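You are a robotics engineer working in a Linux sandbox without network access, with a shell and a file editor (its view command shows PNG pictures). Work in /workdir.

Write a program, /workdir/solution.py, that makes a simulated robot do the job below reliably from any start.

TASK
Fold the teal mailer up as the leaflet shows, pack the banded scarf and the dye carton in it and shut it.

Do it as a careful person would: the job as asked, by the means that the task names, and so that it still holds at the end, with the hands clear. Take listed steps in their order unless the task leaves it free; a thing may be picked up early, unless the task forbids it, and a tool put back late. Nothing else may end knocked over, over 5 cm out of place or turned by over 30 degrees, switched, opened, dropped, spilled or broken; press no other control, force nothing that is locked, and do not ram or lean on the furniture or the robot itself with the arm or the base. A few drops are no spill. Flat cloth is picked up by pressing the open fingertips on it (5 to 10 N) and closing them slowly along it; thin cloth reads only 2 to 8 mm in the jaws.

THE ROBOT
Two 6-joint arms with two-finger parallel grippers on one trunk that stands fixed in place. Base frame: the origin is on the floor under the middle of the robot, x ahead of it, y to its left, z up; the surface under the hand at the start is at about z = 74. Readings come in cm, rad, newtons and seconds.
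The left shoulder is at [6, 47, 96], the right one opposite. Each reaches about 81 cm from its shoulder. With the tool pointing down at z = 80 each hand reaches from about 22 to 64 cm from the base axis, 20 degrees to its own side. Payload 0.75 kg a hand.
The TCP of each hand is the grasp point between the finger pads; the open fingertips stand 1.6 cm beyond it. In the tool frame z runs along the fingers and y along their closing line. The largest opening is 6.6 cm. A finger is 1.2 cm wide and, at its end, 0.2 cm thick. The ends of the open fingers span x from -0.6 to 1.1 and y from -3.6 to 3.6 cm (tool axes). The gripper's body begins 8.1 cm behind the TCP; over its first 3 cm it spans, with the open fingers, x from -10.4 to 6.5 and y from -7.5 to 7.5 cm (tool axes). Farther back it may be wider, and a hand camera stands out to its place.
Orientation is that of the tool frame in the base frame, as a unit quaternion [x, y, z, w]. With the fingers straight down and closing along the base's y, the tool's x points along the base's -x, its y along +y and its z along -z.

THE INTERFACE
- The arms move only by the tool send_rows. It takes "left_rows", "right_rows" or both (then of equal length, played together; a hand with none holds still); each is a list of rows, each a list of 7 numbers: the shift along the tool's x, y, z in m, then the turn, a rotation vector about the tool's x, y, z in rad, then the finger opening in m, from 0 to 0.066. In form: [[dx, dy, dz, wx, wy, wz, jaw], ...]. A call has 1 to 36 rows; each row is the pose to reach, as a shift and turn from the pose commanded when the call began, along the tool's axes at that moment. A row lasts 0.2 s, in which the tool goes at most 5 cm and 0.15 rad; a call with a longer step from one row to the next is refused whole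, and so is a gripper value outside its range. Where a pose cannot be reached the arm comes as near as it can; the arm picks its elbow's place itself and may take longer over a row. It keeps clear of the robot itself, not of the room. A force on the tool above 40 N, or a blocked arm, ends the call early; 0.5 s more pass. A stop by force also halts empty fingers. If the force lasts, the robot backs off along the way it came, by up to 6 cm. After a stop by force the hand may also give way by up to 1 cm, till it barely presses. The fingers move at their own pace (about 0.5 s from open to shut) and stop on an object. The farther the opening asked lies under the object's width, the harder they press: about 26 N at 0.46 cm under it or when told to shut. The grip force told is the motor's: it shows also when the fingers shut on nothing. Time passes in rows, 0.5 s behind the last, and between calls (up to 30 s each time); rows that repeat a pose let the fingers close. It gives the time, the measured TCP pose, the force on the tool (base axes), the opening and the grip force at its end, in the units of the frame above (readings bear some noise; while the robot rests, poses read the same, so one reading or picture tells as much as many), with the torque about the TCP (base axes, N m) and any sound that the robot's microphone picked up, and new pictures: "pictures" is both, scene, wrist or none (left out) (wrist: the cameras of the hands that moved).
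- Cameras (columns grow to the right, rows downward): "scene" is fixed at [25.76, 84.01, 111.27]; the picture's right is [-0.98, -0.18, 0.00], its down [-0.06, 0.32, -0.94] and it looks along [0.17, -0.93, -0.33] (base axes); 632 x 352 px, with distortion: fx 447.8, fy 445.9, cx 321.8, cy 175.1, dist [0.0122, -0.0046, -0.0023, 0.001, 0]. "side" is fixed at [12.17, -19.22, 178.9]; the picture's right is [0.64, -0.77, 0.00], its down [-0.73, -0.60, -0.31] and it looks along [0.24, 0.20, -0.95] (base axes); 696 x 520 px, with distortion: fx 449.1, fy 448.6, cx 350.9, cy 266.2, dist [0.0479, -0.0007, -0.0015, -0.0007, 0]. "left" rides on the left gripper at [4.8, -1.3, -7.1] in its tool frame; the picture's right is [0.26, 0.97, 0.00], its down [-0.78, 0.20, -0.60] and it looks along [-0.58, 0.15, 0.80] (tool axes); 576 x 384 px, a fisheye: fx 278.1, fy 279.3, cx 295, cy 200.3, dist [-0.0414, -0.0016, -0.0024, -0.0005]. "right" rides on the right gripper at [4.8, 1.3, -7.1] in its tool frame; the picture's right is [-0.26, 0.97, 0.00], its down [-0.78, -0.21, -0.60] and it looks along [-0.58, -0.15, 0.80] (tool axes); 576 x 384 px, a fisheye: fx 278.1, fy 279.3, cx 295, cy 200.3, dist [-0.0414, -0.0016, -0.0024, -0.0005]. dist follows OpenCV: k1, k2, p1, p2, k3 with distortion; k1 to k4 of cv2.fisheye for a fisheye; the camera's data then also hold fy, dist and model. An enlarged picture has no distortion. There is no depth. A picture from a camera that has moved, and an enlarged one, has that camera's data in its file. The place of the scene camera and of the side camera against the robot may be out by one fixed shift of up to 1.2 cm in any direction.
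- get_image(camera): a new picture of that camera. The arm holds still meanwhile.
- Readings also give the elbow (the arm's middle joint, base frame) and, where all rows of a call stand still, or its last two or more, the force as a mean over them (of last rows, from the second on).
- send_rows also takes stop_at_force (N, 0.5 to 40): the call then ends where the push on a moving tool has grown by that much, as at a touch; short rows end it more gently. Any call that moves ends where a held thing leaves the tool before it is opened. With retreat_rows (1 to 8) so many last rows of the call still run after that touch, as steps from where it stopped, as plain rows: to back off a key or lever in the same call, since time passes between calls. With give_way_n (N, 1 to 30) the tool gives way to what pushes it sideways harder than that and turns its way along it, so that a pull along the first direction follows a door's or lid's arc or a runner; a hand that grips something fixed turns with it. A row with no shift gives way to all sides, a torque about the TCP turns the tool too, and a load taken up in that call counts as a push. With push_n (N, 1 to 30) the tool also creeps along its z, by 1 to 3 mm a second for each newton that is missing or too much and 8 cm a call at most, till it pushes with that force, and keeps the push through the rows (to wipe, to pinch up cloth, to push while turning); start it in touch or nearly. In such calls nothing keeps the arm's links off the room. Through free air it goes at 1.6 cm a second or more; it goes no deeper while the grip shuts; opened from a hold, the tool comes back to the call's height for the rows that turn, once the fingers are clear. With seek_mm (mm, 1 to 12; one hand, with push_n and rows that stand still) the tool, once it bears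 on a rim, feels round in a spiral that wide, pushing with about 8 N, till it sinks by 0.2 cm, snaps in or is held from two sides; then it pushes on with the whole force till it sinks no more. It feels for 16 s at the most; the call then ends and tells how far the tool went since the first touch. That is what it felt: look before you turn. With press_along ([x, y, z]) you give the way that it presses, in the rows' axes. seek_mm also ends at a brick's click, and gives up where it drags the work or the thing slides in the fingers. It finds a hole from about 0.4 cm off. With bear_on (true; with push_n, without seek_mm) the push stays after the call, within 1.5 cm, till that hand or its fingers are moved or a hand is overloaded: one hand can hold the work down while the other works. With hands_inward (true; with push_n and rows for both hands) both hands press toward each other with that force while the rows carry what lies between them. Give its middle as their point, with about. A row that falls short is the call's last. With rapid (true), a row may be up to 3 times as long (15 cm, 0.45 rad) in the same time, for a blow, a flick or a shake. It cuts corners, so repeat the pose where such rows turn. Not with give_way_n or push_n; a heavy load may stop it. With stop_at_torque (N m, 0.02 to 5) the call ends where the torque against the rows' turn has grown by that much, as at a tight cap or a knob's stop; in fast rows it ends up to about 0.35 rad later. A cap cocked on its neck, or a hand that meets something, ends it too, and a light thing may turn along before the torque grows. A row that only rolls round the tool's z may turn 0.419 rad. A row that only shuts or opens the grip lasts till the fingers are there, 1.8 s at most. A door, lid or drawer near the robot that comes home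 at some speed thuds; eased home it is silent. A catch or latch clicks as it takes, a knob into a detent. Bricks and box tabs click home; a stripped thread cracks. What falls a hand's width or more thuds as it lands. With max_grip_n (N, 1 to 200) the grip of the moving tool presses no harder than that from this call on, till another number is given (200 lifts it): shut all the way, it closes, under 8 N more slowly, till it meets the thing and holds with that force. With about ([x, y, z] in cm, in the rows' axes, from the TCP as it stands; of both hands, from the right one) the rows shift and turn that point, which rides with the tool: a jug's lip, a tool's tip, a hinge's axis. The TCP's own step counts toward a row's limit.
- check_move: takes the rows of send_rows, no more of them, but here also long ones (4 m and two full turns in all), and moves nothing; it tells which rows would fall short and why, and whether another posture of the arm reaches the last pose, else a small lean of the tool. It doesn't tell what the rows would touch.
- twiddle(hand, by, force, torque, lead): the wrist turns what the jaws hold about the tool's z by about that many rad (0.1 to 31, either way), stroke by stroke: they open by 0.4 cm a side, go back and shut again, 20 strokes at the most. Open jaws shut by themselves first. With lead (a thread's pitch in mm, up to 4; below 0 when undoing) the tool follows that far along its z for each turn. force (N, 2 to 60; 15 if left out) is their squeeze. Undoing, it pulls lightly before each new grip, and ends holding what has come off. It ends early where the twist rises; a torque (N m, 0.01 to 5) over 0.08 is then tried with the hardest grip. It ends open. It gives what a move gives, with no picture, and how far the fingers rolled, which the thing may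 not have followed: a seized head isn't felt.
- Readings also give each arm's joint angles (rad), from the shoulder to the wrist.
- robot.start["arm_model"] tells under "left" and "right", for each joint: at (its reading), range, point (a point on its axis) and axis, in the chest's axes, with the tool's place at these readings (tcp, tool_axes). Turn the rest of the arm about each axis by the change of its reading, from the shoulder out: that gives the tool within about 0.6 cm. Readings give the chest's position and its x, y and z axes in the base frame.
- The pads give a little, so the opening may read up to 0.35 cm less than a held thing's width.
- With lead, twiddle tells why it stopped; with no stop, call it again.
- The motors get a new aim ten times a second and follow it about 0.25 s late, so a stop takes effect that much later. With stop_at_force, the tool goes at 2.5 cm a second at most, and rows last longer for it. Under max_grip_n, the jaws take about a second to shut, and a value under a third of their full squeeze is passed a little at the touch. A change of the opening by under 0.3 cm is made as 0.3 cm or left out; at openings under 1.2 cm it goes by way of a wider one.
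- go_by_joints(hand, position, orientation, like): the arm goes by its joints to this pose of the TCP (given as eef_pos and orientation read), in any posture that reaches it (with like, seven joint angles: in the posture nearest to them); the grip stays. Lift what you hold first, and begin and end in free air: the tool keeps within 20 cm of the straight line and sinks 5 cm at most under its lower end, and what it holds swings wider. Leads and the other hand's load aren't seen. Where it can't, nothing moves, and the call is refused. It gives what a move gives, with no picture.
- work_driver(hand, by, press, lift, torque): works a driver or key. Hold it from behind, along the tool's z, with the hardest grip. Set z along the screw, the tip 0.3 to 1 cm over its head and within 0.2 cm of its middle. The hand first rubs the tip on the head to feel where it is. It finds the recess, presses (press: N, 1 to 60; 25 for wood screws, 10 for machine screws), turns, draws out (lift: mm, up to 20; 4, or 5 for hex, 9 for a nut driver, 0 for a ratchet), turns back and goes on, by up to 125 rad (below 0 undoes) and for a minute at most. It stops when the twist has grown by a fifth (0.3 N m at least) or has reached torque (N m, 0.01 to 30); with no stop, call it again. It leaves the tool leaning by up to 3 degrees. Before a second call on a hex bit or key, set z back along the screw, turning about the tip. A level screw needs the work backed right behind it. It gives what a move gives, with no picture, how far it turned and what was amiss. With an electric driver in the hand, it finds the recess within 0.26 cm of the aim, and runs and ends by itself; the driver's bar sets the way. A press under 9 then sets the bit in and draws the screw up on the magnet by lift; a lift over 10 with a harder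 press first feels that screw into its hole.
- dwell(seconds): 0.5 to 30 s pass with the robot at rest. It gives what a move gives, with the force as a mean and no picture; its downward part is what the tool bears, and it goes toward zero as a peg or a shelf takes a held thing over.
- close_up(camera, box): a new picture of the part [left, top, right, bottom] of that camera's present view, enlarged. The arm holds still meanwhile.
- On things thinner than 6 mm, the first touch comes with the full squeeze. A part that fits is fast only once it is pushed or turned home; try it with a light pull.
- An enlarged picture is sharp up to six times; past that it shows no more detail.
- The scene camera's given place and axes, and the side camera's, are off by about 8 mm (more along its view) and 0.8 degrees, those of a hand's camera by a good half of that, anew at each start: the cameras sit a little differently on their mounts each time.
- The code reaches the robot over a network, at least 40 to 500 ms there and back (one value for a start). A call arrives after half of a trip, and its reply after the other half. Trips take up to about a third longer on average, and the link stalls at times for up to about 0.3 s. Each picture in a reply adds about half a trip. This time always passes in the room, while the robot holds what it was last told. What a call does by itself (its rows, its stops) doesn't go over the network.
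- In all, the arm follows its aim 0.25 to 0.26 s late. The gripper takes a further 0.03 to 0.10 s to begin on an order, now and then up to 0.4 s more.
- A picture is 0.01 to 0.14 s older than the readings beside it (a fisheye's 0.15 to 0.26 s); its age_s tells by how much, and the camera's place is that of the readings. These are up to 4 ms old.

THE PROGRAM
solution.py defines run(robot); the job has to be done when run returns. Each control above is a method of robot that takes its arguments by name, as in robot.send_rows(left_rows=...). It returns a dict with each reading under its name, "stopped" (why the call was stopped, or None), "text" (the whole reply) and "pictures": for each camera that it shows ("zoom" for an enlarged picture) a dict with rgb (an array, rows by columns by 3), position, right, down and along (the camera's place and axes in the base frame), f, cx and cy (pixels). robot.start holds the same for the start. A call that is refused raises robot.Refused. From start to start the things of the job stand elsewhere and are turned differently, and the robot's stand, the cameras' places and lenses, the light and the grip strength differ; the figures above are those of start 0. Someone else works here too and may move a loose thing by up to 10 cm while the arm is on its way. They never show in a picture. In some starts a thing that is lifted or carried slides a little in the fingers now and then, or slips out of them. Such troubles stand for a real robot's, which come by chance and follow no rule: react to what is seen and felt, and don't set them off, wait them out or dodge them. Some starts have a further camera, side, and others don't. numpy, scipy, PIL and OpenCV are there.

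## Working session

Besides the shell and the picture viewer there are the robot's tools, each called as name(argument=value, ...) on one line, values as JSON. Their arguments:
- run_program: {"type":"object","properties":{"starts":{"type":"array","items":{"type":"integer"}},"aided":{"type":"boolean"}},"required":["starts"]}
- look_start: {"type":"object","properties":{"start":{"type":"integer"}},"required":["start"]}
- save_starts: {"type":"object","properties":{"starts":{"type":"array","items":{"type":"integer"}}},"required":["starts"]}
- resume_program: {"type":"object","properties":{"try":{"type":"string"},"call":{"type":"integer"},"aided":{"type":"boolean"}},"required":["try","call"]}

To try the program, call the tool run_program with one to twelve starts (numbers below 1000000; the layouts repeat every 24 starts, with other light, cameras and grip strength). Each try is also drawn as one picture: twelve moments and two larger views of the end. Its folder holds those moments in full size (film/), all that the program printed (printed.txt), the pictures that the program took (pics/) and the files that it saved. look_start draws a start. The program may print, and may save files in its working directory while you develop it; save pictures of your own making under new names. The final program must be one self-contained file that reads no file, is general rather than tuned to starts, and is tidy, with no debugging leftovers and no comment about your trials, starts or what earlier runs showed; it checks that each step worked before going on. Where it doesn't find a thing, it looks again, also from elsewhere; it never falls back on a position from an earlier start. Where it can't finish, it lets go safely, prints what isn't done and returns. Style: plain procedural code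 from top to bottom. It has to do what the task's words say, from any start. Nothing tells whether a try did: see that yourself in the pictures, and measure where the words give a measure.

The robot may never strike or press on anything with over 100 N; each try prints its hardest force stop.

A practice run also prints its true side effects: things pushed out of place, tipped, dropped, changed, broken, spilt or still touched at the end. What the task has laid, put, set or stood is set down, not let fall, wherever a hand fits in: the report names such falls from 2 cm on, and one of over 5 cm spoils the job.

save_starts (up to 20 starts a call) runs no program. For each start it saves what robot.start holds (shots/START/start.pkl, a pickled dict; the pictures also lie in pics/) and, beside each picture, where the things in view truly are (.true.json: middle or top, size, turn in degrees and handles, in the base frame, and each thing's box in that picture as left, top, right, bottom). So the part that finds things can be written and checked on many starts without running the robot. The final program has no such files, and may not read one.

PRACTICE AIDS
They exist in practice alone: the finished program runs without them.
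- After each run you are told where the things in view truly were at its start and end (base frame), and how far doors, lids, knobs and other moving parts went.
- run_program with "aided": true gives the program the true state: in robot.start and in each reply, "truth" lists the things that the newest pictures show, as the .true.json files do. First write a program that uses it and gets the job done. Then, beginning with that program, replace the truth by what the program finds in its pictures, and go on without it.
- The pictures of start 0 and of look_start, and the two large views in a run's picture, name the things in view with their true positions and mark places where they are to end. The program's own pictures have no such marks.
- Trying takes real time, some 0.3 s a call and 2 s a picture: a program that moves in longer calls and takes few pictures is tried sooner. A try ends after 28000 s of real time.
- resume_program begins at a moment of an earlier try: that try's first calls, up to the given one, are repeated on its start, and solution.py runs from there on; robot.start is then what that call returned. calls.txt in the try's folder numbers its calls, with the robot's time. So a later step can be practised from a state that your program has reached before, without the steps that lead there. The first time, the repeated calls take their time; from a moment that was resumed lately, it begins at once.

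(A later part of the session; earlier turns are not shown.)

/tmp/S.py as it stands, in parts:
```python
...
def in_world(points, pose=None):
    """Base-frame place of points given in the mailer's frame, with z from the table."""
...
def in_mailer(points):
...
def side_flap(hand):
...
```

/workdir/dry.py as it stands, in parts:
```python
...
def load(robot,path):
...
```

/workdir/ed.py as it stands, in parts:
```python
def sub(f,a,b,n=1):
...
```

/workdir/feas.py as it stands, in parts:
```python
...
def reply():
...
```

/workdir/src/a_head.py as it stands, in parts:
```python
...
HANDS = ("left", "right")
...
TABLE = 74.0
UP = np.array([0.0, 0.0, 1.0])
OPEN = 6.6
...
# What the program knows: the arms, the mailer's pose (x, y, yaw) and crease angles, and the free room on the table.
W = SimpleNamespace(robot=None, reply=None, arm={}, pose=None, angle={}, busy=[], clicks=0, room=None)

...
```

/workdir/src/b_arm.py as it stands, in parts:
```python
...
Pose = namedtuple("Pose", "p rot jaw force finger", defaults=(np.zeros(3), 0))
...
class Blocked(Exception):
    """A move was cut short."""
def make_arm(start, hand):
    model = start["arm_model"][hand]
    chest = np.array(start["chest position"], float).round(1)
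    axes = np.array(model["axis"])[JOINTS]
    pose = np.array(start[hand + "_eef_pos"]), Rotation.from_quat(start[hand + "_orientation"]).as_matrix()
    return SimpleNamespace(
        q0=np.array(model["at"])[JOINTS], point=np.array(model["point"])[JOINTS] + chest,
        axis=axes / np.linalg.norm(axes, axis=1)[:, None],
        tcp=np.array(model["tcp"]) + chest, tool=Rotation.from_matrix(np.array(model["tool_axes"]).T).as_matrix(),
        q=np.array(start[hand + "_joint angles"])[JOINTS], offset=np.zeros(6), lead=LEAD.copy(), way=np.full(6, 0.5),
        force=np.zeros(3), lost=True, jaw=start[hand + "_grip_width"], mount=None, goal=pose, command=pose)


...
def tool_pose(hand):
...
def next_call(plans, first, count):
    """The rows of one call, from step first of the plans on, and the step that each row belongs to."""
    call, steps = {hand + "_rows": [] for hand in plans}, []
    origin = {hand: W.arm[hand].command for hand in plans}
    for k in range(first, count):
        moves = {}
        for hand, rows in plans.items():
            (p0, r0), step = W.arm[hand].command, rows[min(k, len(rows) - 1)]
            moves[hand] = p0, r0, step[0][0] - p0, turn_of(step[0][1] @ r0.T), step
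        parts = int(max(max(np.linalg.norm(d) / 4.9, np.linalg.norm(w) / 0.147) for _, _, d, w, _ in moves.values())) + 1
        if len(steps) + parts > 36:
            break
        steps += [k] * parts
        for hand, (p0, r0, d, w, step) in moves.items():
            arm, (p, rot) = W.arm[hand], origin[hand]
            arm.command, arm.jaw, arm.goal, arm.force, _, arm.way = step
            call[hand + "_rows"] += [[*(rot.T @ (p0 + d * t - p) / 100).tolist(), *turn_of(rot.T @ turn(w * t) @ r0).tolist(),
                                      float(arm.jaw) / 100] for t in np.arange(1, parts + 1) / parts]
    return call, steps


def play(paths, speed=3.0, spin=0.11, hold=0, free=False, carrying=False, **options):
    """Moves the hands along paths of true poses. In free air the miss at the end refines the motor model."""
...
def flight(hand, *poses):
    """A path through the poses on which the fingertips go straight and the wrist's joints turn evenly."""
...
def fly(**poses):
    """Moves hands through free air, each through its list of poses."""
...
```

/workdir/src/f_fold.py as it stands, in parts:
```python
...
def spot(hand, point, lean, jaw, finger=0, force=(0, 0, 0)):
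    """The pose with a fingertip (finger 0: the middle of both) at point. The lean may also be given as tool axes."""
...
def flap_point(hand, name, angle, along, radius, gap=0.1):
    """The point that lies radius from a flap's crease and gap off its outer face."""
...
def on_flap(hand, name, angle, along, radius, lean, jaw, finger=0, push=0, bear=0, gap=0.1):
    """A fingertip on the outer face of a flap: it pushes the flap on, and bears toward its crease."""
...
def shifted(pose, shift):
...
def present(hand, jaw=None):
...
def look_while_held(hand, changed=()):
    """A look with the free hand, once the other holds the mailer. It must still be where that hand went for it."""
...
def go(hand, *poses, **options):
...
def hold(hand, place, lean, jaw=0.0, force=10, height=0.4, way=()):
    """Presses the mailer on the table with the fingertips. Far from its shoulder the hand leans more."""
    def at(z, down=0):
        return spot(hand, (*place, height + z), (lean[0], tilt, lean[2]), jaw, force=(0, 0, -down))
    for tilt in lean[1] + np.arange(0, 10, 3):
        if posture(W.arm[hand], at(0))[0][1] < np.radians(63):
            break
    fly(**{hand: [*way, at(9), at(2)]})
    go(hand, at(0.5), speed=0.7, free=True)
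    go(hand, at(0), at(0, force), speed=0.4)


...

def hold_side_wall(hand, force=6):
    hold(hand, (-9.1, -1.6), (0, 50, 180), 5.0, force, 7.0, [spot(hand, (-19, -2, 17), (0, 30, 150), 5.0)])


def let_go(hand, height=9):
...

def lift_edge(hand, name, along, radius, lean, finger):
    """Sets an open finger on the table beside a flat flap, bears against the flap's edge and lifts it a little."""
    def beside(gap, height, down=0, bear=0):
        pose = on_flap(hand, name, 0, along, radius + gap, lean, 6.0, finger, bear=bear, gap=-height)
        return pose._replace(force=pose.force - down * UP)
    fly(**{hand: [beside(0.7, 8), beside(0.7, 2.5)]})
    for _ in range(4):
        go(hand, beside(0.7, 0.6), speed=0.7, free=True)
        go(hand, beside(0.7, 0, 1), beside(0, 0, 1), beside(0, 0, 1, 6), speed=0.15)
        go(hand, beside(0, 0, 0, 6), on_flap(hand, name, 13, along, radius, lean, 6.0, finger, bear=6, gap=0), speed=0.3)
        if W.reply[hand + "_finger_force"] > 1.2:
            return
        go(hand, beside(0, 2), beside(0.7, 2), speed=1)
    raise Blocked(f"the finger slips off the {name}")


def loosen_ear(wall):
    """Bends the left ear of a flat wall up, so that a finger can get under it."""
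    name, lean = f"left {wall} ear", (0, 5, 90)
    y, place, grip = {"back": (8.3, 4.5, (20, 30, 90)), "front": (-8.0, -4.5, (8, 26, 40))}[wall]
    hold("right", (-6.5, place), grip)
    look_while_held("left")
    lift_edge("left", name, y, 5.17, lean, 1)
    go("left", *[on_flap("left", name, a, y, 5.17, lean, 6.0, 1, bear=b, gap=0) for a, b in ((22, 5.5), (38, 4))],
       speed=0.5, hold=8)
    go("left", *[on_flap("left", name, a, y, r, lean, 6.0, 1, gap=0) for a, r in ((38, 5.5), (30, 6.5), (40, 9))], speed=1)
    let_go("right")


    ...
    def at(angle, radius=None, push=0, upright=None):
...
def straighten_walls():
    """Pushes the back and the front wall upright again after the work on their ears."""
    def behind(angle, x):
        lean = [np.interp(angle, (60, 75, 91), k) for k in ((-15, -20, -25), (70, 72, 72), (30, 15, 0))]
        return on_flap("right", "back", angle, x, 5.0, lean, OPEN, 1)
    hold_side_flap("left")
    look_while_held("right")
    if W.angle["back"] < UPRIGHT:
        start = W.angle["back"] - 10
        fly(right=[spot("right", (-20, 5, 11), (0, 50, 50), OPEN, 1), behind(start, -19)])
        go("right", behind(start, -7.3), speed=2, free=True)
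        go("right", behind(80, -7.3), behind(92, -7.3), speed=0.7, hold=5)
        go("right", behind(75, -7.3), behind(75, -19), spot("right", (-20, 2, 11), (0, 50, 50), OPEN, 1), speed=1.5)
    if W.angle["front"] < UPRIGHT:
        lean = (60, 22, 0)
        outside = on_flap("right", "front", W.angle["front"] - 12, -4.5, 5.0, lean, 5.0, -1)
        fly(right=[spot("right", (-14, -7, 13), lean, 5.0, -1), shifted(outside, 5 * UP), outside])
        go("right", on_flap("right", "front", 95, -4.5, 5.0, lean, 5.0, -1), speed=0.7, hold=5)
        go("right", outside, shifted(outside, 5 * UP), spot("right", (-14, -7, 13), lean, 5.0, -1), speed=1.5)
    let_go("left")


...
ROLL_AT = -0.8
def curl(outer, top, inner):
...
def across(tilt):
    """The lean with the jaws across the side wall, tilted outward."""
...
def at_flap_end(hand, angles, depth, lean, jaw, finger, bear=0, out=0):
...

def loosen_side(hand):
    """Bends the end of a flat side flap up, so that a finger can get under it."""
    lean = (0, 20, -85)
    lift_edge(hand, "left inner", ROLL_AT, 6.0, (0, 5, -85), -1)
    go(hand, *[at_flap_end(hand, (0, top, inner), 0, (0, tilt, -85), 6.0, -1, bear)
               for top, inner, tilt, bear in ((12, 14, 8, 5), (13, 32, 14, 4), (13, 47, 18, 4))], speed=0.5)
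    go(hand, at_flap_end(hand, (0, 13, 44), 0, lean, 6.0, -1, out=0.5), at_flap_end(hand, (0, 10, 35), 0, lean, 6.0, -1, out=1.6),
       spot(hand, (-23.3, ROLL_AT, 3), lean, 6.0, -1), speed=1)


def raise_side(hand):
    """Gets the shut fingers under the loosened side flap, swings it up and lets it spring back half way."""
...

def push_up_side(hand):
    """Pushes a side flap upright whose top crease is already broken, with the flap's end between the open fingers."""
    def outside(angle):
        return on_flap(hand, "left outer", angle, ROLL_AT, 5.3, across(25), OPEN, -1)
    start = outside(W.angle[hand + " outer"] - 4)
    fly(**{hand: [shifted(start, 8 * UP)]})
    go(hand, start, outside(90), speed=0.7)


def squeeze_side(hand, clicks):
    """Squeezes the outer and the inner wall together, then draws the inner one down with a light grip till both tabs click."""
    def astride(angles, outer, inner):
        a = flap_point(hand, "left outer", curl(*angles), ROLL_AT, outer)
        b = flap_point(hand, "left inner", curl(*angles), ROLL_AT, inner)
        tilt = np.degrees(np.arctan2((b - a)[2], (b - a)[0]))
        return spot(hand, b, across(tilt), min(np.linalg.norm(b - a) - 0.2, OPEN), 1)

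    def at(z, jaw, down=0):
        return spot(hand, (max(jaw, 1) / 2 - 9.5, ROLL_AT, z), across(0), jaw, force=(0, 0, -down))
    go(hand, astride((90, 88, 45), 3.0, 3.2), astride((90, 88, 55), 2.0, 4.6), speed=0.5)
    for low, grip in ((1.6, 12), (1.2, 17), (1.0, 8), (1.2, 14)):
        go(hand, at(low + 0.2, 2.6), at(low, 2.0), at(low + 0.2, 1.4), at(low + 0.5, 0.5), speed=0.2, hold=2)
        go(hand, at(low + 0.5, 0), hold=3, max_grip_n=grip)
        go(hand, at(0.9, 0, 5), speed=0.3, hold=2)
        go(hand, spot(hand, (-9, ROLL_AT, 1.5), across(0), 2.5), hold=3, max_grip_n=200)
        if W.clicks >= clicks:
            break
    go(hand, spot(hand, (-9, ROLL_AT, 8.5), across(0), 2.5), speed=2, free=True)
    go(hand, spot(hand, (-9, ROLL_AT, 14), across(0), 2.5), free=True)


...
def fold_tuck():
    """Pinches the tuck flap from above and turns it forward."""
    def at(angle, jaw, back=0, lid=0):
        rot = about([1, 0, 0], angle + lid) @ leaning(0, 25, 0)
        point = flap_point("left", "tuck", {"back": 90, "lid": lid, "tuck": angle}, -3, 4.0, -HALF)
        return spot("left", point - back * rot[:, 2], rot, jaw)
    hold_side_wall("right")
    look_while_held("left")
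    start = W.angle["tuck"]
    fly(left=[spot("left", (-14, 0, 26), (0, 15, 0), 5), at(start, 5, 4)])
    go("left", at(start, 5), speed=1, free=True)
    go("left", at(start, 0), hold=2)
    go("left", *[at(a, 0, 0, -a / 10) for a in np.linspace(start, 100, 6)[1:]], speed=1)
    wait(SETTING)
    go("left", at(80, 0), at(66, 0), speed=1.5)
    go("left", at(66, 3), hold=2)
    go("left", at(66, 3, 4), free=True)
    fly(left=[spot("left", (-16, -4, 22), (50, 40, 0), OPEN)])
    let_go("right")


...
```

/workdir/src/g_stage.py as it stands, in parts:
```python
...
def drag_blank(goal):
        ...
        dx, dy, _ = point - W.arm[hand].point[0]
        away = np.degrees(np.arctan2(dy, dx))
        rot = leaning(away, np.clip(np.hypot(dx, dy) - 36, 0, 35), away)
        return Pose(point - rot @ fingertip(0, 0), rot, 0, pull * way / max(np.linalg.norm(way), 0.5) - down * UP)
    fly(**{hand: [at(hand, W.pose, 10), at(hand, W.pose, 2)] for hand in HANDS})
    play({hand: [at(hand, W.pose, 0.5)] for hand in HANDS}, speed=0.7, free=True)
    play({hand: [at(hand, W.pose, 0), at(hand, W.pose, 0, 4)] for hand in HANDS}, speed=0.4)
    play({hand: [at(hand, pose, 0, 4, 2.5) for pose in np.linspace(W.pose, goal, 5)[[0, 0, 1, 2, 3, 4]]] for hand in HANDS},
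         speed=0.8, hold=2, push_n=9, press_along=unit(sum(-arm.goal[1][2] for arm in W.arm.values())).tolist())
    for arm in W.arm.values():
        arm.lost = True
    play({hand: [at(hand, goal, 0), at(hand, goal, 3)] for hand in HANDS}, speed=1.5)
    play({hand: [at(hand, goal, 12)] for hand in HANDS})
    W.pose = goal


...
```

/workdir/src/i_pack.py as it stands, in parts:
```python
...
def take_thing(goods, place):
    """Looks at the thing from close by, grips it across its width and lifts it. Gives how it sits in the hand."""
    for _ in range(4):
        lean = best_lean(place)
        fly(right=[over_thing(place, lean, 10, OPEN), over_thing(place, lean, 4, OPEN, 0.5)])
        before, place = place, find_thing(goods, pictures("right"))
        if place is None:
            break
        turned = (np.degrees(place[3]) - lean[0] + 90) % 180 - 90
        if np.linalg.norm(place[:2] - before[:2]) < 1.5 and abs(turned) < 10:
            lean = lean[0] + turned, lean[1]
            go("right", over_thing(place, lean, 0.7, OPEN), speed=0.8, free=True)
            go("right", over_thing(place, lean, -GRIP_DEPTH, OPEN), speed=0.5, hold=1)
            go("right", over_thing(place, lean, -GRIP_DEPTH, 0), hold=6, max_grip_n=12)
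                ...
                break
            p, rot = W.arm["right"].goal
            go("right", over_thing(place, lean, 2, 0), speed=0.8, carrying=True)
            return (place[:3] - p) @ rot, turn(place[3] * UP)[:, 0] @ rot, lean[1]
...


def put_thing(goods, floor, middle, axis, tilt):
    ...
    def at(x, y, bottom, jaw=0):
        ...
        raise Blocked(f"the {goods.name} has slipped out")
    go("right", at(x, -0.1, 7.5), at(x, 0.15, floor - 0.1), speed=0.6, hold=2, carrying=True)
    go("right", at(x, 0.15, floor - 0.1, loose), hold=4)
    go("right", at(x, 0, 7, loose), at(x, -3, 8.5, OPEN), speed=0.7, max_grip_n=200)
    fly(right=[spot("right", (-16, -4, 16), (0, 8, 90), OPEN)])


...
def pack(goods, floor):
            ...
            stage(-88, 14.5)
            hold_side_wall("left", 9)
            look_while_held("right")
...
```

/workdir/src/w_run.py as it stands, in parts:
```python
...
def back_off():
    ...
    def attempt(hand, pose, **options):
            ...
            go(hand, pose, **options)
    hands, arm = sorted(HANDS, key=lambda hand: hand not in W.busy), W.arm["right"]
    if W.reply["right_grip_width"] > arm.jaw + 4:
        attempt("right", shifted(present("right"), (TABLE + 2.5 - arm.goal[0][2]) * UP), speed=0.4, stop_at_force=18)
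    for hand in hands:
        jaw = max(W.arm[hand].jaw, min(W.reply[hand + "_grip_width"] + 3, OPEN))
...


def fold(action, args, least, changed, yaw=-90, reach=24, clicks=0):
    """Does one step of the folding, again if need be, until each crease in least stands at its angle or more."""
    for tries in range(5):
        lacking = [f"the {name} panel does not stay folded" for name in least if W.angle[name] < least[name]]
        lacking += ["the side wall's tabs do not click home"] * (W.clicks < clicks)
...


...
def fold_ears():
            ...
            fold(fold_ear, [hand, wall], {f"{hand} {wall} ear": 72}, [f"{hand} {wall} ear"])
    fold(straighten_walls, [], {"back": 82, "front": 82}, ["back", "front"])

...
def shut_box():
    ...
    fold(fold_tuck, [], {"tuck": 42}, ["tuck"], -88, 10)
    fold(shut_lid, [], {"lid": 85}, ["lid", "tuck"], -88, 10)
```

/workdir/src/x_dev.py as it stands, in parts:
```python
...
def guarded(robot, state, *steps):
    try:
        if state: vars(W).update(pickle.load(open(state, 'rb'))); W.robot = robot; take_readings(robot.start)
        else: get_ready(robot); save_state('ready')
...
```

```bash
cd /workdir; grep -h "TEXT\|BLOCKED\|ERR S\|ERR R" runs/073_start{24,26,28,30,33}/log.txt | grep -v click | cut -c1-230; sed -n '/STATE ready/,$p' runs/073_start33/log.txt | cut -c1-130;  sed -n '/STATE ready/,/STATE raise_walls/p' runs/073_start26/log.txt | cut -c1-130
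```

```text
[673] ERR Stuck the back panel does not stay folded ['guarded:1667', 'fold_ears:1568', 'fold:1530']
[848]   TEXT fold_sides/latch_side/roll_side stopped in row 9 (left hand): the held thing left the tool; the commanded pose is now the measured one
[38]   TEXT get_ready/stage/drag_blank stopped in row 5 (left hand): the force on the tool passed its limit at 40 N (the readings are from after the stop); the commanded pose is now the measured one
[38] BLOCKED stopped in row 5 (left hand): the force on the tool passed its limit at 40 N (the readings are from after the  ['drag_blank:1303', 'play:237']
[690] ERR Stuck the back panel does not stay folded ['guarded:1667', 'fold_ears:1568', 'fold:1530']
[127] STATE ready real 195
[138] raise_walls/lift_wall/loosen_ear/look_while_held (36.6,18.7,-89) 
[171] raise_walls/lift_wall/raise_wall/look_while_held (36.5,18.7,-90) lbe=13
[198] raise_walls (36.6,18.8,-89) back=47 lbe=16
[207] raise_walls/lift_wall/loosen_ear/look_while_held (36.7,18.8,-90) 
[237] raise_walls/lift_wall/raise_wall/look_while_held (36.7,19.0,-90) lfe=14
[262] raise_walls (37.0,19.0,-89) front=48 lfe=16
[275] raise_walls/crease_front_wall/look_while_held (37.1,19.3,-89) 
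[304] raise_walls (37.7,19.4,-91) front=87 lfe=-3 rfe=-8
[317] raise_walls/crease_back_wall/look_while_held (37.8,19.6,-91) 
[354] raise_walls (36.0,19.8,-86) back=76 tuck=-0 lbe=0
[354] STATE raise_walls real 645
[367] fold_ears/fold_ear/look_while_held (35.9,19.9,-86) 
[400] fold_ears (36.1,19.9,-86) back=71 lbe=99
[413] fold_ears/fold_ear/look_while_held (36.1,19.8,-86) 
[446] fold_ears (36.1,19.9,-86) front=77 lfe=102
[459] fold_ears/fold_ear/look_while_held (36.3,19.9,-86) 
[493] fold_ears (36.1,19.9,-86) rbe=101
[506] fold_ears/fold_ear/look_while_held (36.3,19.9,-86) 
[539] fold_ears (36.2,19.9,-86) rfe=103
[553] fold_ears/straighten_walls/look_while_held (36.3,19.9,-86) 
[584] fold_ears (36.2,19.9,-85) front=87 back=82
[598] fold_ears/straighten_walls/look_while_held (36.4,19.9,-86) 
[620] fold_ears (36.2,19.9,-86) front=87 back=81
[633] fold_ears/straighten_walls/look_while_held (36.3,20.0,-86) 
[654] fold_ears (36.2,19.8,-85) front=87 back=82 lw=-5
[668] fold_ears/straighten_walls/look_while_held (36.4,19.9,-86) 
[690] fold_ears (36.2,19.8,-86) front=87 back=82
[690] ERR Stuck the back panel does not stay folded ['guarded:1667', 'fold_ears:1568', 'fold:1530']
[77] STATE ready real 127
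[87] raise_walls/lift_wall/loosen_ear/look_while_held (36.0,6.2,-88) 
[119] raise_walls/lift_wall/raise_wall/look_while_held (36.0,6.3,-88) lbe=11
[146] raise_walls (36.3,6.1,-89) back=47 lbe=13
[155] raise_walls/lift_wall/loosen_ear/look_while_held (36.3,6.2,-90) 
[184] raise_walls/lift_wall/raise_wall/look_while_held (36.3,6.3,-90) lfe=3
[210] raise_walls (36.7,6.1,-91) front=41 lfe=11
[222] raise_walls/crease_front_wall/look_while_held (36.7,6.3,-91) 
[252] raise_walls (37.1,6.2,-92) front=86 lfe=-2
[265] raise_walls/crease_back_wall/look_while_held (37.3,6.4,-92) 
[301] raise_walls (36.5,6.4,-90) back=84 lbe=-3 rbe=-7
[301] STATE raise_walls real 533
```

```bash
cd /workdir; sed -n '1,/STATE ready/p' runs/073_start33/log.txt | cut -c1-130; python3 lg.py 073_start33 26 60 | cut -c1-170; python3 lg.py 073_start33 28 40 left | cut -c1-170
```

```text
[21] cal 8 0.033 (29.0,26.5,-91) err  [-0.4  0.3 -0.4  0.4  0.5  3. ] [ 0.3  0.3 -0.8  0.2  0.2  0.8]
[29] slide (29.0,26.5,-91) > (36.5,18.0,-90) goal (36.5,18.0,-90)
[38]   TEXT get_ready/stage/drag_blank stopped in row 5 (left hand): the force on the tool passed its limit at 40 N (the readings 
[38] BLOCKED stopped in row 5 (left hand): the force on the tool passed its limit at 40 N (the readings are from after the  ['drag
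[52] get_ready/stage (29.4,26.0,-91) 
[52] slide (29.4,26.0,-91) > (36.5,18.0,-90) goal (36.5,18.0,-90)
[75] get_ready/stage (35.7,19.8,-89) 
[75] slide (35.7,19.8,-89) > (36.5,18.0,-90) goal (36.5,18.0,-90)
[95] get_ready/stage (36.5,18.8,-89) 
[127] cal 14 0.061 (36.5,18.7,-89) err  [-0.1  0.5 -0.7  0.4  0.6  3.3] [ 0.3  0.  -0.5 -0.1  0.2  0.9]
[127] STATE ready real 195
26 survey:1232 pictures:514           l at [10.4  4.2 25.9] miss [-0.1  0.  -0.1] F [-9 -8 -6] r at [54.6  4.7 26.1] miss [ 0.1 -0.   0.1] F [-6 11  2]
28 survey:1231 fly:297                l at [-5.5  3.8 25.8] miss [-0.  -0.1 -0.2] F [ 4 10  2] r at [38.6  4.3 25.9] miss [ 0.1 -0.2 -0.1] F [10 -8 -5]
29 survey:1232 pictures:514           l at [-5.6  3.8 25.8] miss [-0.1 -0.1 -0.2] F [ 3  2 -4] r at [38.4  4.3 26. ] miss [-0.1 -0.2 -0. ] F [ 11 -10  -6]
33 drag_blank:1300 fly:297            l at [-21.2   4.1   2.5] miss [-0.1  0.2  0.1] F [1 2 4] r at [19.7  3.8  2.1] miss [ 0.2 -0.1 -0.3] F [-2  1  3]
34 stage:1331 drag_blank:1301         l at [-21.2   4.    1. ] miss [-0.1  0.1  0.1] F [0 4 5] r at [19.6  3.8  0.7] miss [ 0.1 -0.1 -0.2] F [2 0 4]
36 stage:1331 drag_blank:1302         l at [-21.3   3.8   0.3] miss [-0.2 -0.  -0.1] F [ 2 -1 19] r at [19.3  3.9  0.6] miss [-0.2  0.   0.2] F [ 7 -3 15]
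38 stage:1331 drag_blank:1303         l at [-20.6   4.5   0.4] miss [-7.9 -6.8 -0. ] F [2 6 5] r at [20.   4.4  0.8] miss [-7.9 -7.3  0.4] F [10 -5  0]
39 back_off:1517 attempt:1511         l at [-20.7   4.5   0.4] miss [-0.1 -0.   0. ] F [1 0 0] r at [20.   4.4  0.7] miss [ 0.  -0.  -0.1] F [ 6 -4  2]
40 back_off:1519 attempt:1511         l at [-20.8   4.2   4.2] miss [-0.1 -0.3 -0.1] F [-1 -2 -7] r at [20.   4.4  0.7] miss [ 0.  -0.  -0.1] F [ 6 -3  2]
42 back_off:1519 attempt:1511         l at [-20.8   4.4  11.4] miss [-0.1 -0.1  0. ] F [-1  0 -7] r at [20.   4.4  0.7] miss [ 0.  -0.  -0.1] F [ 6 -2  1]
44 back_off:1517 attempt:1511         l at [-20.7   4.5  11.5] miss [-0.1 -0.   0.2] F [ 0  2 -6] r at [20.   4.4  0.7] miss [ 0.  -0.  -0.1] F [0 0 0]
45 back_off:1519 attempt:1511         l at [-20.7   4.5  11.5] miss [-0.1  0.   0.2] F [ 0  3 -6] r at [21.7  3.4  3.6] miss [ 0.3 -0.2 -0.8] F [-12   7  -6]
46 back_off:1519 attempt:1511         l at [-20.7   4.5  11.5] miss [-0.1  0.   0.2] F [ 0  4 -4] r at [21.3  3.5 11.1] miss [-0.2 -0.2 -0.3] F [ 0 -1 -6]
47 fly:296 anchor:255                 l at [-20.7   4.6  11.6] miss [-0.1  0.1  0.3] F [ 0 -1 -7] r at [21.3  3.5 11.1] miss [-0.2 -0.2 -0.3] F [ 1 -1 -7]
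48 fly:296 anchor:255                 l at [-20.6   4.6  11.6] miss [0.  0.1 0.3] F [ 1 -2 -5] r at [21.2  3.6 12. ] miss [-0.3 -0.1  0.6] F [-5  2 -5]
52 look:803 fly:297                   l at [-12.6   4.3  18.2] miss [-0.   0.2  0.2] F [ 0  0 -7] r at [23.4  4.1 18. ] miss [-0.1 -0.   0. ] F [10 -6 -1]
52 look:804 pictures:514              l at [-12.5   4.2  18.2] miss [0.1 0.1 0.2] F [ 0  1 -4] r at [23.4  4.1 17.9] miss [-0.1 -0.  -0.1] F [ 9 -7 -2]
59 drag_blank:1300 fly:297            l at [-21.3   3.8   2.6] miss [-0.2 -0.1  0.2] F [0 2 4] r at [19.6  3.6  1.9] miss [ 0.1 -0.3 -0.5] F [ 3 -3  2]
60 stage:1331 drag_blank:1301         l at [-21.3   3.8   0.8] miss [-0.2 -0.1 -0.1] F [0 2 4] r at [19.8  3.6  0.6] miss [ 0.3 -0.2 -0.3] F [11 -6  5]
28 survey:1231 fly:297                l at [-5.5  3.8 25.8] miss [-0.  -0.1 -0.2] F [ 4 10  2] g 6.6/0.0 q [ 26  -2 102   4  89  22]
29 survey:1232 pictures:514           l at [-5.6  3.8 25.8] miss [-0.1 -0.1 -0.2] F [ 3  2 -4] g 6.6/0.1 q [ 26  -2 103   4  89  22]
33 drag_blank:1300 fly:297            l at [-21.2   4.1   2.5] miss [-0.1  0.2  0.1] F [1 2 4] g 0.0/26.0 q [ -1  12 137  -1  30  -3]
34 stage:1331 drag_blank:1301         l at [-21.2   4.    1. ] miss [-0.1  0.1  0.1] F [0 4 5] g 0.0/25.4 q [ -1  15 138  -1  26  -3]
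36 stage:1331 drag_blank:1302         l at [-21.3   3.8   0.3] miss [-0.2 -0.  -0.1] F [ 2 -1 19] g 0.0/26.0 q [ -1  17 138  -1  25  -3]
38 stage:1331 drag_blank:1303         l at [-20.6   4.5   0.4] miss [-7.9 -6.8 -0. ] F [2 6 5] g 0.03/0.5 q [  0  17 136   0  26  -3]
39 back_off:1517 attempt:1511         l at [-20.7   4.5   0.4] miss [-0.1 -0.   0. ] F [1 0 0] g 3.03/0.2 q [  0  17 136   0  26  -3]
```

```bash
cd /workdir; cat > st2.py <<'E'
import pickle,glob,numpy as np,sys
for d in sorted(sum([glob.glob(f'runs/{p}_*') for p in sys.argv[1:]],[])):
    try: L=pickle.load(open(d+'/log.pkl','rb'))
    except Exception: continue
    big=[(np.linalg.norm(e['reply'][h+'_force']),h,e) for e in L for h in ('left','right')]
    seen={}
    for f,h,e in big:
        if f>27:
            k=(e['where'].split()[-1],h[0]); seen[k]=max(seen.get(k,0),round(f))
    print(d[5:],' '.join(f'{k[0]}{k[1]}={v}' for k,v in seen.items()))
E
python3 st2.py 073
```

```text
073_start24 lift_edge:879r=28 lift_edge:880r=28 hold:836r=28 fly:297r=28 pictures:514r=28 raise_wall:913r=27 raise_wall:914r=27 fold_ear:979r=27 wait:822r=27 hold:836l=31 fly:297l=31 pictures:514l=31 fold_ear:978l=32 fold_ear:979l=31 wait:822l=32 fold_ear:981l=31 straighten_walls:996l=30 straighten_walls:997l=30 straighten_walls:998l=30 straighten_walls:1003l=28 straighten_walls:1004l=28
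073_start25 hold:836r=30 fly:297r=31 pictures:514r=30 lift_edge:878r=29 lift_edge:879r=29 lift_edge:880r=31 loosen_ear:894r=30 loosen_ear:896r=29 crease_front_wall:935l=27 fold_ear:978r=28 fold_ear:979r=28 fly:297l=31 pictures:514l=31 fold_ear:978l=29 fold_ear:979l=32 wait:822l=31 fold_ear:981l=32 hold:836l=29 straighten_walls:996l=30 straighten_walls:997l=30 straighten_walls:998l=30 straighten_walls:1003l=29 straighten_walls:1004l=29 squeeze_side:1094r=27
073_start26 fly:297r=27 lift_edge:880r=28 loosen_ear:894r=27 loosen_ear:896r=27 pictures:514r=28 crease_back_wall:955r=27 fold_ear:979r=27 wait:822r=28 fold_ear:981r=27 hold:836l=28 fly:297l=30 pictures:514l=29 fold_ear:978l=30 fold_ear:979l=29 wait:822l=30 fold_ear:981l=29 straighten_walls:996l=28 straighten_walls:997l=29 straighten_walls:998l=28 straighten_walls:1003l=28 straighten_walls:1004l=29 roll_side:1068r=30
073_start27 
073_start28 hold:836r=28 hold:836l=30 fly:297l=32 pictures:514l=31 fold_ear:978l=31 fold_ear:979l=31 wait:822l=31 fold_ear:981l=32 fly:297r=27 straighten_walls:997l=28 straighten_walls:998l=28 straighten_walls:1003l=28 straighten_walls:1004l=28 lift_edge:879r=31 fold_wing:1138r=28
073_start29 
073_start30 lift_edge:878r=27 lift_edge:879r=28 lift_edge:880r=28 fly:297r=27 fold_ear:978r=27 wait:822r=27 hold:836l=31 fly:297l=34 pictures:514l=33 fold_ear:978l=33 fold_ear:979l=33 wait:822l=33 fold_ear:981l=33 straighten_walls:996l=30 straighten_walls:997l=31 straighten_walls:998l=30 straighten_walls:1003l=30 straighten_walls:1004l=31 roll_side:1066r=28 roll_side:1068r=27 squeeze_side:1094r=31 squeeze_side:1094l=28
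073_start31 hold:836r=32 lift_edge:879r=28 lift_edge:880r=27 fly:297r=31 pictures:514r=31 raise_wall:913r=29 raise_wall:914r=30 raise_wall:916r=28 raise_wall:917r=27 wait:822r=29 crease_front_wall:939r=29 crease_back_wall:955r=27 fold_ear:978r=30 fold_ear:979r=29 fold_ear:981r=29 pictures:514l=28 fly:297l=28 fold_ear:978l=27 fold_ear:979l=28 wait:822l=28 fold_ear:981l=28 straighten_walls:996l=28 straighten_walls:997l=28 straighten_walls:998l=28 straighten_walls:1003l=28 straighten_walls:1004l=29 roll_side:1066r=30 roll_side:1068r=35 squeeze_side:1094r=28 put_thing:1469r=29 put_thing:1470r=28
073_start32 
073_start33 raise_wall:916r=28 hold:836r=29 pictures:514r=28 raise_wall:917r=28 fly:297r=28 crease_front_wall:935l=28 wait:822r=28 crease_front_wall:939r=28 fold_ear:978r=28 hold:836l=36 fly:297l=38 pictures:514l=37 fold_ear:978l=36 fold_ear:979l=34 wait:822l=34 fold_ear:981l=34 straighten_walls:996l=38 straighten_walls:997l=38 straighten_walls:998l=38 straighten_walls:1003l=35 straighten_walls:1004l=36
073_start34 raise_wall:914r=27 hold:836r=29 fly:297r=31 pictures:514r=32 wait:822r=29 crease_front_wall:939r=29 hold:836l=33 fly:297l=34 pictures:514l=34 fold_ear:978l=33 fold_ear:979l=36 wait:822l=34 fold_ear:981l=35 straighten_walls:996l=27 straighten_walls:997l=28 straighten_walls:998l=28 straighten_walls:1004l=27 roll_side:1068l=27
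073_start35 fly:297r=27 hold:836r=28 raise_wall:916r=27 raise_wall:917r=27 hold:836l=32 fly:297l=34 pictures:514l=32 fold_ear:978l=32 fold_ear:979l=32 wait:822l=33 fold_ear:981l=34 straighten_walls:996l=32 straighten_walls:997l=33 straighten_walls:998l=32 straighten_walls:1003l=32 straighten_walls:1004l=34 roll_side:1068r=32 squeeze_side:1094r=32 squeeze_side:1092r=28 squeeze_side:1090r=38
```

```bash
cd /workdir; cp -r src src_v6; cat > p6.py <<'E'
from ed import sub
sub('b','jaw=start[hand + "_grip_width"], mount=None','jaw=OPEN, mount=None')
sub('b','float(arm.jaw) / 100] for t','float(np.clip(arm.jaw / 100, 0, 0.066))] for t')
# holds
sub('f','''    """Presses the mailer on the table with the fingertips. Far from its shoulder the hand leans more."""''',
'''    """Presses the mailer on the table with the fingertips; less hard where the arm is stiff, and leaning more far out."""''')
sub('f','''    go(hand, at(0), at(0, force), speed=0.4)
''','''    go(hand, at(0), at(0, force / 2), speed=0.4)
    go(hand, at(0, force * np.interp(np.linalg.norm(W.reply[hand + "_force"]), (16, 27), (1, 0.5))), speed=0.4)
''')
sub('f','''def hold_side_wall(hand, force=6):
    hold(hand, (-9.1, -1.6), (0, 50, 180), 5.0, force, 7.0, [spot(hand, (-19, -2, 17), (0, 30, 150), 5.0)])''',
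'''def hold_side_wall(hand, force=7, inward=1.0):
    hold(hand, (inward - 9, -1.4), (0, 54, 180), 5.6, force, 7.0, [spot(hand, (-19, -2, 17), (0, 30, 150), 5.6)])''')
sub('f','''    hold_side_wall("right")
    look_while_held("left")
    lid, tuck''','''    hold_side_wall("right", 6, 0.05)
    look_while_held("left")
    lid, tuck''')
# lifting an edge
sub('f','''def lift_edge(hand, name, along, radius, lean, finger):
    """Sets an open finger on the table beside a flat flap, bears against the flap's edge and lifts it a little."""''',
'''def lift_edge(hand, name, along, radius, lean, finger, arc, hold=0):
    """Sets an open finger on the table beside a flat flap, bears against the flap's edge and leads it up the arc."""''')
sub('f','''    for _ in range(4):
        go(hand, beside(0.7, 0.6), speed=0.7, free=True)
        go(hand, beside(0.7, 0, 1), beside(0, 0, 1), beside(0, 0, 1, 6), speed=0.15)
        go(hand, beside(0, 0, 0, 6), on_flap(hand, name, 13, along, radius, lean, 6.0, finger, bear=6, gap=0), speed=0.3)
        if W.reply[hand + "_finger_force"] > 1.2:
            return
        go(hand, beside(0, 2), beside(0.7, 2), speed=1)
''','''    for down, bear in ((2, 6), (3, 7.5), (1, 6), (4, 8)):
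        go(hand, beside(0.7, 0.6), speed=0.7, free=True)
        go(hand, beside(0.7, 0, down), beside(0, 0, down), beside(0, 0, down, bear), speed=0.15)
        go(hand, beside(0, 0, 0, bear), on_flap(hand, name, 13, along, radius, lean, 6.0, finger, bear=bear, gap=0), speed=0.3)
        if W.reply[hand + "_finger_force"] > 1.2:
            go(hand, *arc, speed=0.5, hold=hold)
            if W.reply[hand + "_finger_force"] > 0.4:
                return
        go(hand, beside(0.7, 5), beside(0.7, 2), speed=1)
''')
sub('f','''    lift_edge("left", name, y, 5.17, lean, 1)
    go("left", *[on_flap("left", name, a, y, 5.17, lean, 6.0, 1, bear=b, gap=0) for a, b in ((22, 5.5), (38, 4))],
       speed=0.5, hold=8)
''','''    arc = [on_flap("left", name, a, y, 5.17, lean, 6.0, 1, bear=b, gap=0) for a, b in ((22, 5.5), (38, 4.5))]
    lift_edge("left", name, y, 5.17, lean, 1, arc, 8)
''')
sub('f','''    lift_edge(hand, "left inner", ROLL_AT, 6.0, (0, 5, -85), -1)
    go(hand, *[at_flap_end(hand, (0, top, inner), 0, (0, tilt, -85), 6.0, -1, bear)
               for top, inner, tilt, bear in ((12, 14, 8, 5), (13, 32, 14, 4), (13, 47, 18, 4))], speed=0.5)
''','''    arc = [at_flap_end(hand, (0, top, inner), 0, (0, tilt, -85), 6.0, -1, bear)
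           for top, inner, tilt, bear in ((12, 14, 8, 5.5), (13, 32, 14, 5), (13, 47, 18, 4.5))]
    lift_edge(hand, "left inner", ROLL_AT, 6.0, (0, 5, -85), -1, arc)
''')
sub('f','''    loosen_side(hand)
    raise_side(hand)
''','''    if sum(W.angle[name] for name in side_flap(hand)) < 15:
        loosen_side(hand)
    else:
        fly(**{hand: [spot(hand, (-23.3, ROLL_AT, z), (0, 20, -85), 0, -1) for z in (9, 3)]})
    raise_side(hand)
''')
# side wall
a=open('src/f_fold.py').read(); i=a.index('def push_up_side'); j=a.index('def squeeze_side')
open('src/f_fold.py','w').write(a[:i]+'''def push_up_side(hand):
    """Pushes a side flap upright whose top crease is already broken, with the inner finger on the flap's end."""
    def over(angles, radius, jaw):
        return spot(hand, flap_point(hand, "left inner", curl(*angles), ROLL_AT, radius), across(25), jaw, 1)
    outer, top, _ = rest = [W.angle[name] for name in side_flap(hand)]
    fly(**{hand: [shifted(over(rest, 4.8, OPEN), 4 * UP)]})
    go(hand, over(rest, 4.8, OPEN), over((outer, top, 174 - outer - top), 4.8, OPEN), over((70, 62, 56), 4.0, 4.4),
       over((88, 78, 42), 3.4, 3.4), speed=0.5)


'''+a[j:])
sub('f','''    for low, grip in ((1.6, 12), (1.2, 17), (1.0, 8), (1.2, 14)):
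        go(hand, at(low + 0.2, 2.6), at(low, 2.0), at(low + 0.2, 1.4), at(low + 0.5, 0.5), speed=0.2, hold=2)
        go(hand, at(low + 0.5, 0), hold=3, max_grip_n=grip)
        go(hand, at(0.9, 0, 5), speed=0.3, hold=2)
        go(hand, spot(hand, (-9, ROLL_AT, 1.5), across(0), 2.5), hold=3, max_grip_n=200)
        if W.clicks >= clicks:
            break
    go(hand, spot(hand, (-9, ROLL_AT, 8.5), across(0), 2.5), speed=2, free=True)
    go(hand, spot(hand, (-9, ROLL_AT, 14), across(0), 2.5), free=True)
''','''    for low, grip in ((1.6, 12), (1.3, 15), (1.6, 9), (1.1, 12), (1.4, 17)):
        go(hand, at(low + 0.2, 2.6), at(low, 2.0), at(low + 0.2, 1.4), at(low + 0.5, 0.5), speed=0.2, hold=2)
        go(hand, at(low + 0.5, 1.3), at(2.5, 1.3), speed=0.4, hold=2)
        go(hand, at(2.5, 0), hold=6, max_grip_n=grip)
        go(hand, at(0.9, 0, 5), speed=0.3, hold=2)
        go(hand, spot(hand, (-9, ROLL_AT, 1.5), across(0), 2.5), hold=3, max_grip_n=200)
        if W.clicks >= clicks:
            break
    go(hand, spot(hand, (-9, ROLL_AT, 8.5), across(0), 2.5), speed=2, free=True)


def press_side(hand):
    """Presses on the side wall's top, so that its tabs sink all the way into their slots."""
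    go(hand, *[spot(hand, (-8.9, ROLL_AT, z), across(5), 0) for z in (8.5, 8, 7.3)], speed=0.5, free=True)
    go(hand, *[spot(hand, (-8.9, ROLL_AT, 6.6), across(5), 0, force=(0, 0, -down)) for down in (0, 8)], speed=0.3, hold=3)
''')
sub('f','''    squeeze_side(hand, clicks)
    fly(''','''    squeeze_side(hand, clicks)
    if W.clicks >= clicks:
        press_side(hand)
    let_go(hand, 7)
    fly(''')
sub('g','push_n=9','push_n=8')
# packing
sub('i','''            p, rot = W.arm["right"].goal
''','''            (p, rot), W.source = W.arm["right"].goal, present("right")
''')
sub('i','''    go("right", at(x, -0.1, 7.5), at(x, 0.15, floor - 0.1), speed=0.6, hold=2, carrying=True)
    go("right", at(x, 0.15, floor - 0.1, loose), hold=4)
    go("right", at(x, 0, 7, loose), at(x, -3, 8.5, OPEN), speed=0.7, max_grip_n=200)
    fly(right=[spot("right", (-16, -4, 16), (0, 8, 90), OPEN)])
''','''    y = -0.15 * floor - 0.1
    go("right", at(x, -1.4, 7.4), at(x, -1.4, 5), at(x, y, floor), speed=0.6, hold=2, carrying=True)
    if tool_pose("right")[0][2] > W.arm["right"].goal[0][2] + 1.7:
        raise Blocked(f"the {goods.name} catches on the box")
    go("right", at(x, y, floor, loose), hold=4)
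    go("right", at(x, -0.9, 4.5, loose), at(x, -1.4, 7, loose), at(x, -3, 8.5, OPEN), speed=0.7, max_grip_n=200)
    fly(right=[spot("right", (-16, -4, 16), (0, 8, 90), OPEN)])


def put_back():
    """Carries what the right hand holds back to where it lay, low over the table."""
    p, rot = W.arm["right"].goal
    if in_mailer(p)[0] < 20:
        x = in_mailer(p)[0]
        go("right", *[Pose(in_world(k), rot, 0) for k in ((x, -1.4, 8), (x, -3, 10.5), (20, -3, 10.5), (27, -3.5, 6.5))], speed=1.2)
    play({"right": flight("right", shifted(W.source, 3 * UP))}, speed=2, spin=0.1)
    go("right", W.source, speed=0.5)
''')
sub('i','hold_side_wall("left", 9)','hold_side_wall("left", 10)')
sub('a','clicks=0, room=None)','clicks=0, room=None, source=None)')
sub('w','''    hands, arm = sorted(HANDS, key=lambda hand: hand not in W.busy), W.arm["right"]
    if W.reply["right_grip_width"] > arm.jaw + 4:
        attempt("right", shifted(present("right"), (TABLE + 2.5 - arm.goal[0][2]) * UP), speed=0.4, stop_at_force=18)
''','''    hands = sorted(HANDS, key=lambda hand: hand not in W.busy)
    if W.source and W.reply["right_grip_width"] > W.arm["right"].jaw + 4:
        with suppress(Blocked, Stuck):
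            put_back()
''')
sub('w','''def fold(action, args, least, changed, yaw=-90, reach=24, clicks=0):
    """Does one step of the folding, again if need be, until each crease in least stands at its angle or more."""''',
'''def fold(action, args, least, changed, yaw=-90, reach=24, clicks=0):
    """Does one step of the folding, again if need be, until each crease in least stands near its angle or beyond it."""''')
sub('w','if W.angle[name] < least[name]]','if W.angle[name] < least[name] - 2 * tries]')
sub('w','{"back": 82, "front": 82}','{"back": 81, "front": 81}')
sub('w','{"lid": 85}','{"lid": 83}')
sub('f','go("right", behind(80, -7.3), behind(92, -7.3), speed=0.7, hold=5)','go("right", behind(80, -7.3), behind(93, -7.3), speed=0.7, hold=20)')
sub('x','vars(W).update(pickle.load(open(state, \'rb\'))); W.robot','vars(W).update(pickle.load(open(state, \'rb\'))); W.robot')
E
python3 p6.py; grep -n "OPEN\b" src/b_arm.py | head; python3 - <<'E'
import json,glob,pickle
for d in sorted(glob.glob('/workdir/shots/*/start.pkl')):
    s=pickle.load(open(d,'rb')); print(s['left_grip_width'],s['right_grip_width'],end=' | ')
E
cat feas.py | head -60
```

```text
29:        force=np.zeros(3), lost=True, jaw=OPEN, mount=None, goal=pose, command=pose)
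6.6 6.6 | 6.6 6.6 | 6.59 6.59 | 6.6 6.6 | 6.6 6.6 | 6.59 6.59 | 6.6 6.6 | 6.59 6.59 | 6.59 6.59 | 6.6 6.6 | 6.61 6.61 | 6.61 6.61 | 6.61 6.61 | 6.6 6.6 | 6.61 6.61 | 6.6 6.6 | 6.6 6.6 | 6.59 6.59 | 6.6 6.6 | 6.6 6.6 | 6.61 6.61 | 6.6 6.6 | 6.59 6.59 | 6.6 6.6 | """dry run of the ops at a stage pose: python3 feas.py x y yaw [c]  (c: clearances)"""
import sys, pickle, numpy as np, types, glob, traceback, chk
from scipy.spatial.transform import Rotation
S=types.ModuleType('S'); exec(compile(''.join(open(f).read() for f in sorted(glob.glob('/workdir/src/[a-w]_*.py'))),'sol','exec'),S.__dict__); W=S.W
S.short=lambda n:''.join(w[0] for w in n.split()) if ' ' in n else n
CLEAR=False; NOTES=[]; T=[0]
def reply():
    r={'stopped':None,'text':''}
    for h,a in W.arm.items(): r.update({h+'_finger_force':3,h+'_grip_width':a.jaw or 5.3})
    return r
def play(paths,speed=3.0,spin=0.11,hold=0,free=False,**k):
    where=' '.join(f'{f.name}:{f.lineno}' for f in traceback.extract_stack()[:-1] if f.filename=='sol' and f.name not in('fly','go'))
    plans={}; worst={}
    for h,p in paths.items():
        plans[h]=S.motor_rows(W.arm[h],S.densify(W.arm[h],p,*((speed,spin) if CLEAR else (4,0.25)))); g=plans[h][-1][2][1]; e=np.degrees(S.turn_of(p[-1].rot.T@g))
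        if np.hypot(*e[:2])>2: worst[h[0]+' tilt']=np.hypot(*e[:2])
        if abs(e[2])>3: worst[h[0]+' twist']=abs(e[2])
    n=max(map(len,plans.values())); T[0]+=(n+hold)*0.2+0.8
    for i in range(n):
        for h,rows in plans.items():
            a=W.arm[h]; a.command,a.jaw,a.goal,a.force,q,a.way=rows[min(i,len(rows)-1)]; dq=np.degrees(abs(q-a.q).max()); a.q=q
            if dq>(25 if CLEAR else 50): worst[h[0]+' dq']=dq
            if not CLEAR:
                v=np.vstack([b[::9] for b in chk.BODY.values()])@a.goal[1].T+a.goal[0]; b=np.hypot(np.maximum(v[:,0]-18,0),np.maximum(v[:,2]-83,0)).min()
                if b<1.5: worst[h[0]+' bench']=min(b,worst.get(h[0]+' bench',9))
        if not CLEAR or i%2 and i<n-1: continue
        for h in plans:
            a=W.arm[h]; o=W.arm[S.OTHER[h]]
            for it in filter(None,chk.report(S,(*a.goal,a.jaw),W.angle,(*o.goal,o.jaw),lim=1.0,flim=0.2).split(', ')):
                key,v=it.split()
                if free or 'HAND' in key or 'bench' in key or 'table' in key: worst[h[0]+' '+key]=min(float(v),worst.get(h[0]+' '+key,99))
    if worst: NOTES.append((where,worst))
    W.reply=reply()
S.play=play; S.track=S.wait=S.pictures=S.anchor=lambda *a,**k:None
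def sides(h,o,t,i): return {h+' outer':o,h+' top':t,h+' inner':i}
OPS=[('le b',S.loosen_ear,('back',),{'left back ear':14}),('rw b',S.raise_wall,('back',),{'back':52,'left back ear':8}),
 ('le f',S.loosen_ear,('front',),{'left front ear':14}),('rw f',S.raise_wall,('front',),{'front':45,'left front ear':8}),
 ('cf',S.crease_front_wall,(),{'front':88}),('cb',S.crease_back_wall,(),{'back':88}),
 ('lbe',S.fold_ear,('left','back'),{'left back ear':90,'back':78}),('lfe',S.fold_ear,('left','front'),{'left front ear':90,'front':78}),
 ('rbe',S.fold_ear,('right','back'),{'right back ear':90}),('rfe',S.fold_ear,('right','front'),{'right front ear':90}),
 ('str',S.straighten_walls,(),{'back':90,'front':90}),('rl',S.lift_side,('right',),sides('right',41,0,19)),('rs',S.latch_side,('right',0),sides('right',90,87,93)),('ll',S.lift_side,('left',),sides('left',41,0,19)),('ls',S.latch_side,('left',0),sides('left',90,87,93)),
 ('ls2',S.latch_side,('left',0),sides('left',50,55,51)),('ls3',S.latch_side,('left',0),sides('left',52,73,0)),('ls4',S.latch_side,('left',0),sides('left',90,87,93)),
 ('rwg',S.fold_wing,('right',),{'right wing':90}),('lwg',S.fold_wing,('left',),{'left wing':90}),('tuck',S.fold_tuck,(),{'tuck':56}),('lid',S.shut_lid,(),{'lid':90,'tuck':90})]
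def run(pose,only=None):
    chk.setup(S,7,pose); W.angle=dict.fromkeys(S.PANELS,0.0); out={}
    for name,f,args,after in OPS:
        if not only or name in only:
            NOTES.clear()
            try:
                for h in S.HANDS: a=W.arm[h]; p=S.home(h); a.q=S.posture(a,p)[0]; a.goal=S.tool_pose(h); a.jaw=6.6; a.force=np.zeros(3)
                f(*args); W.angle.update(after); S.fly(**{h:[S.home(h)] for h in S.HANDS})
            except S.Stuck: NOTES.append((' '.join(f'{f.name}:{f.lineno}' for f in traceback.extract_tb(sys.exc_info()[2]) if f.filename=='sol'),{'STUCK':99}))
            out[name]=list(NOTES)
        W.angle.update(after)
    return out
def brief(out):
    o=[]
    for n,notes in out.items():
        w={}
        for _,d in notes:
```

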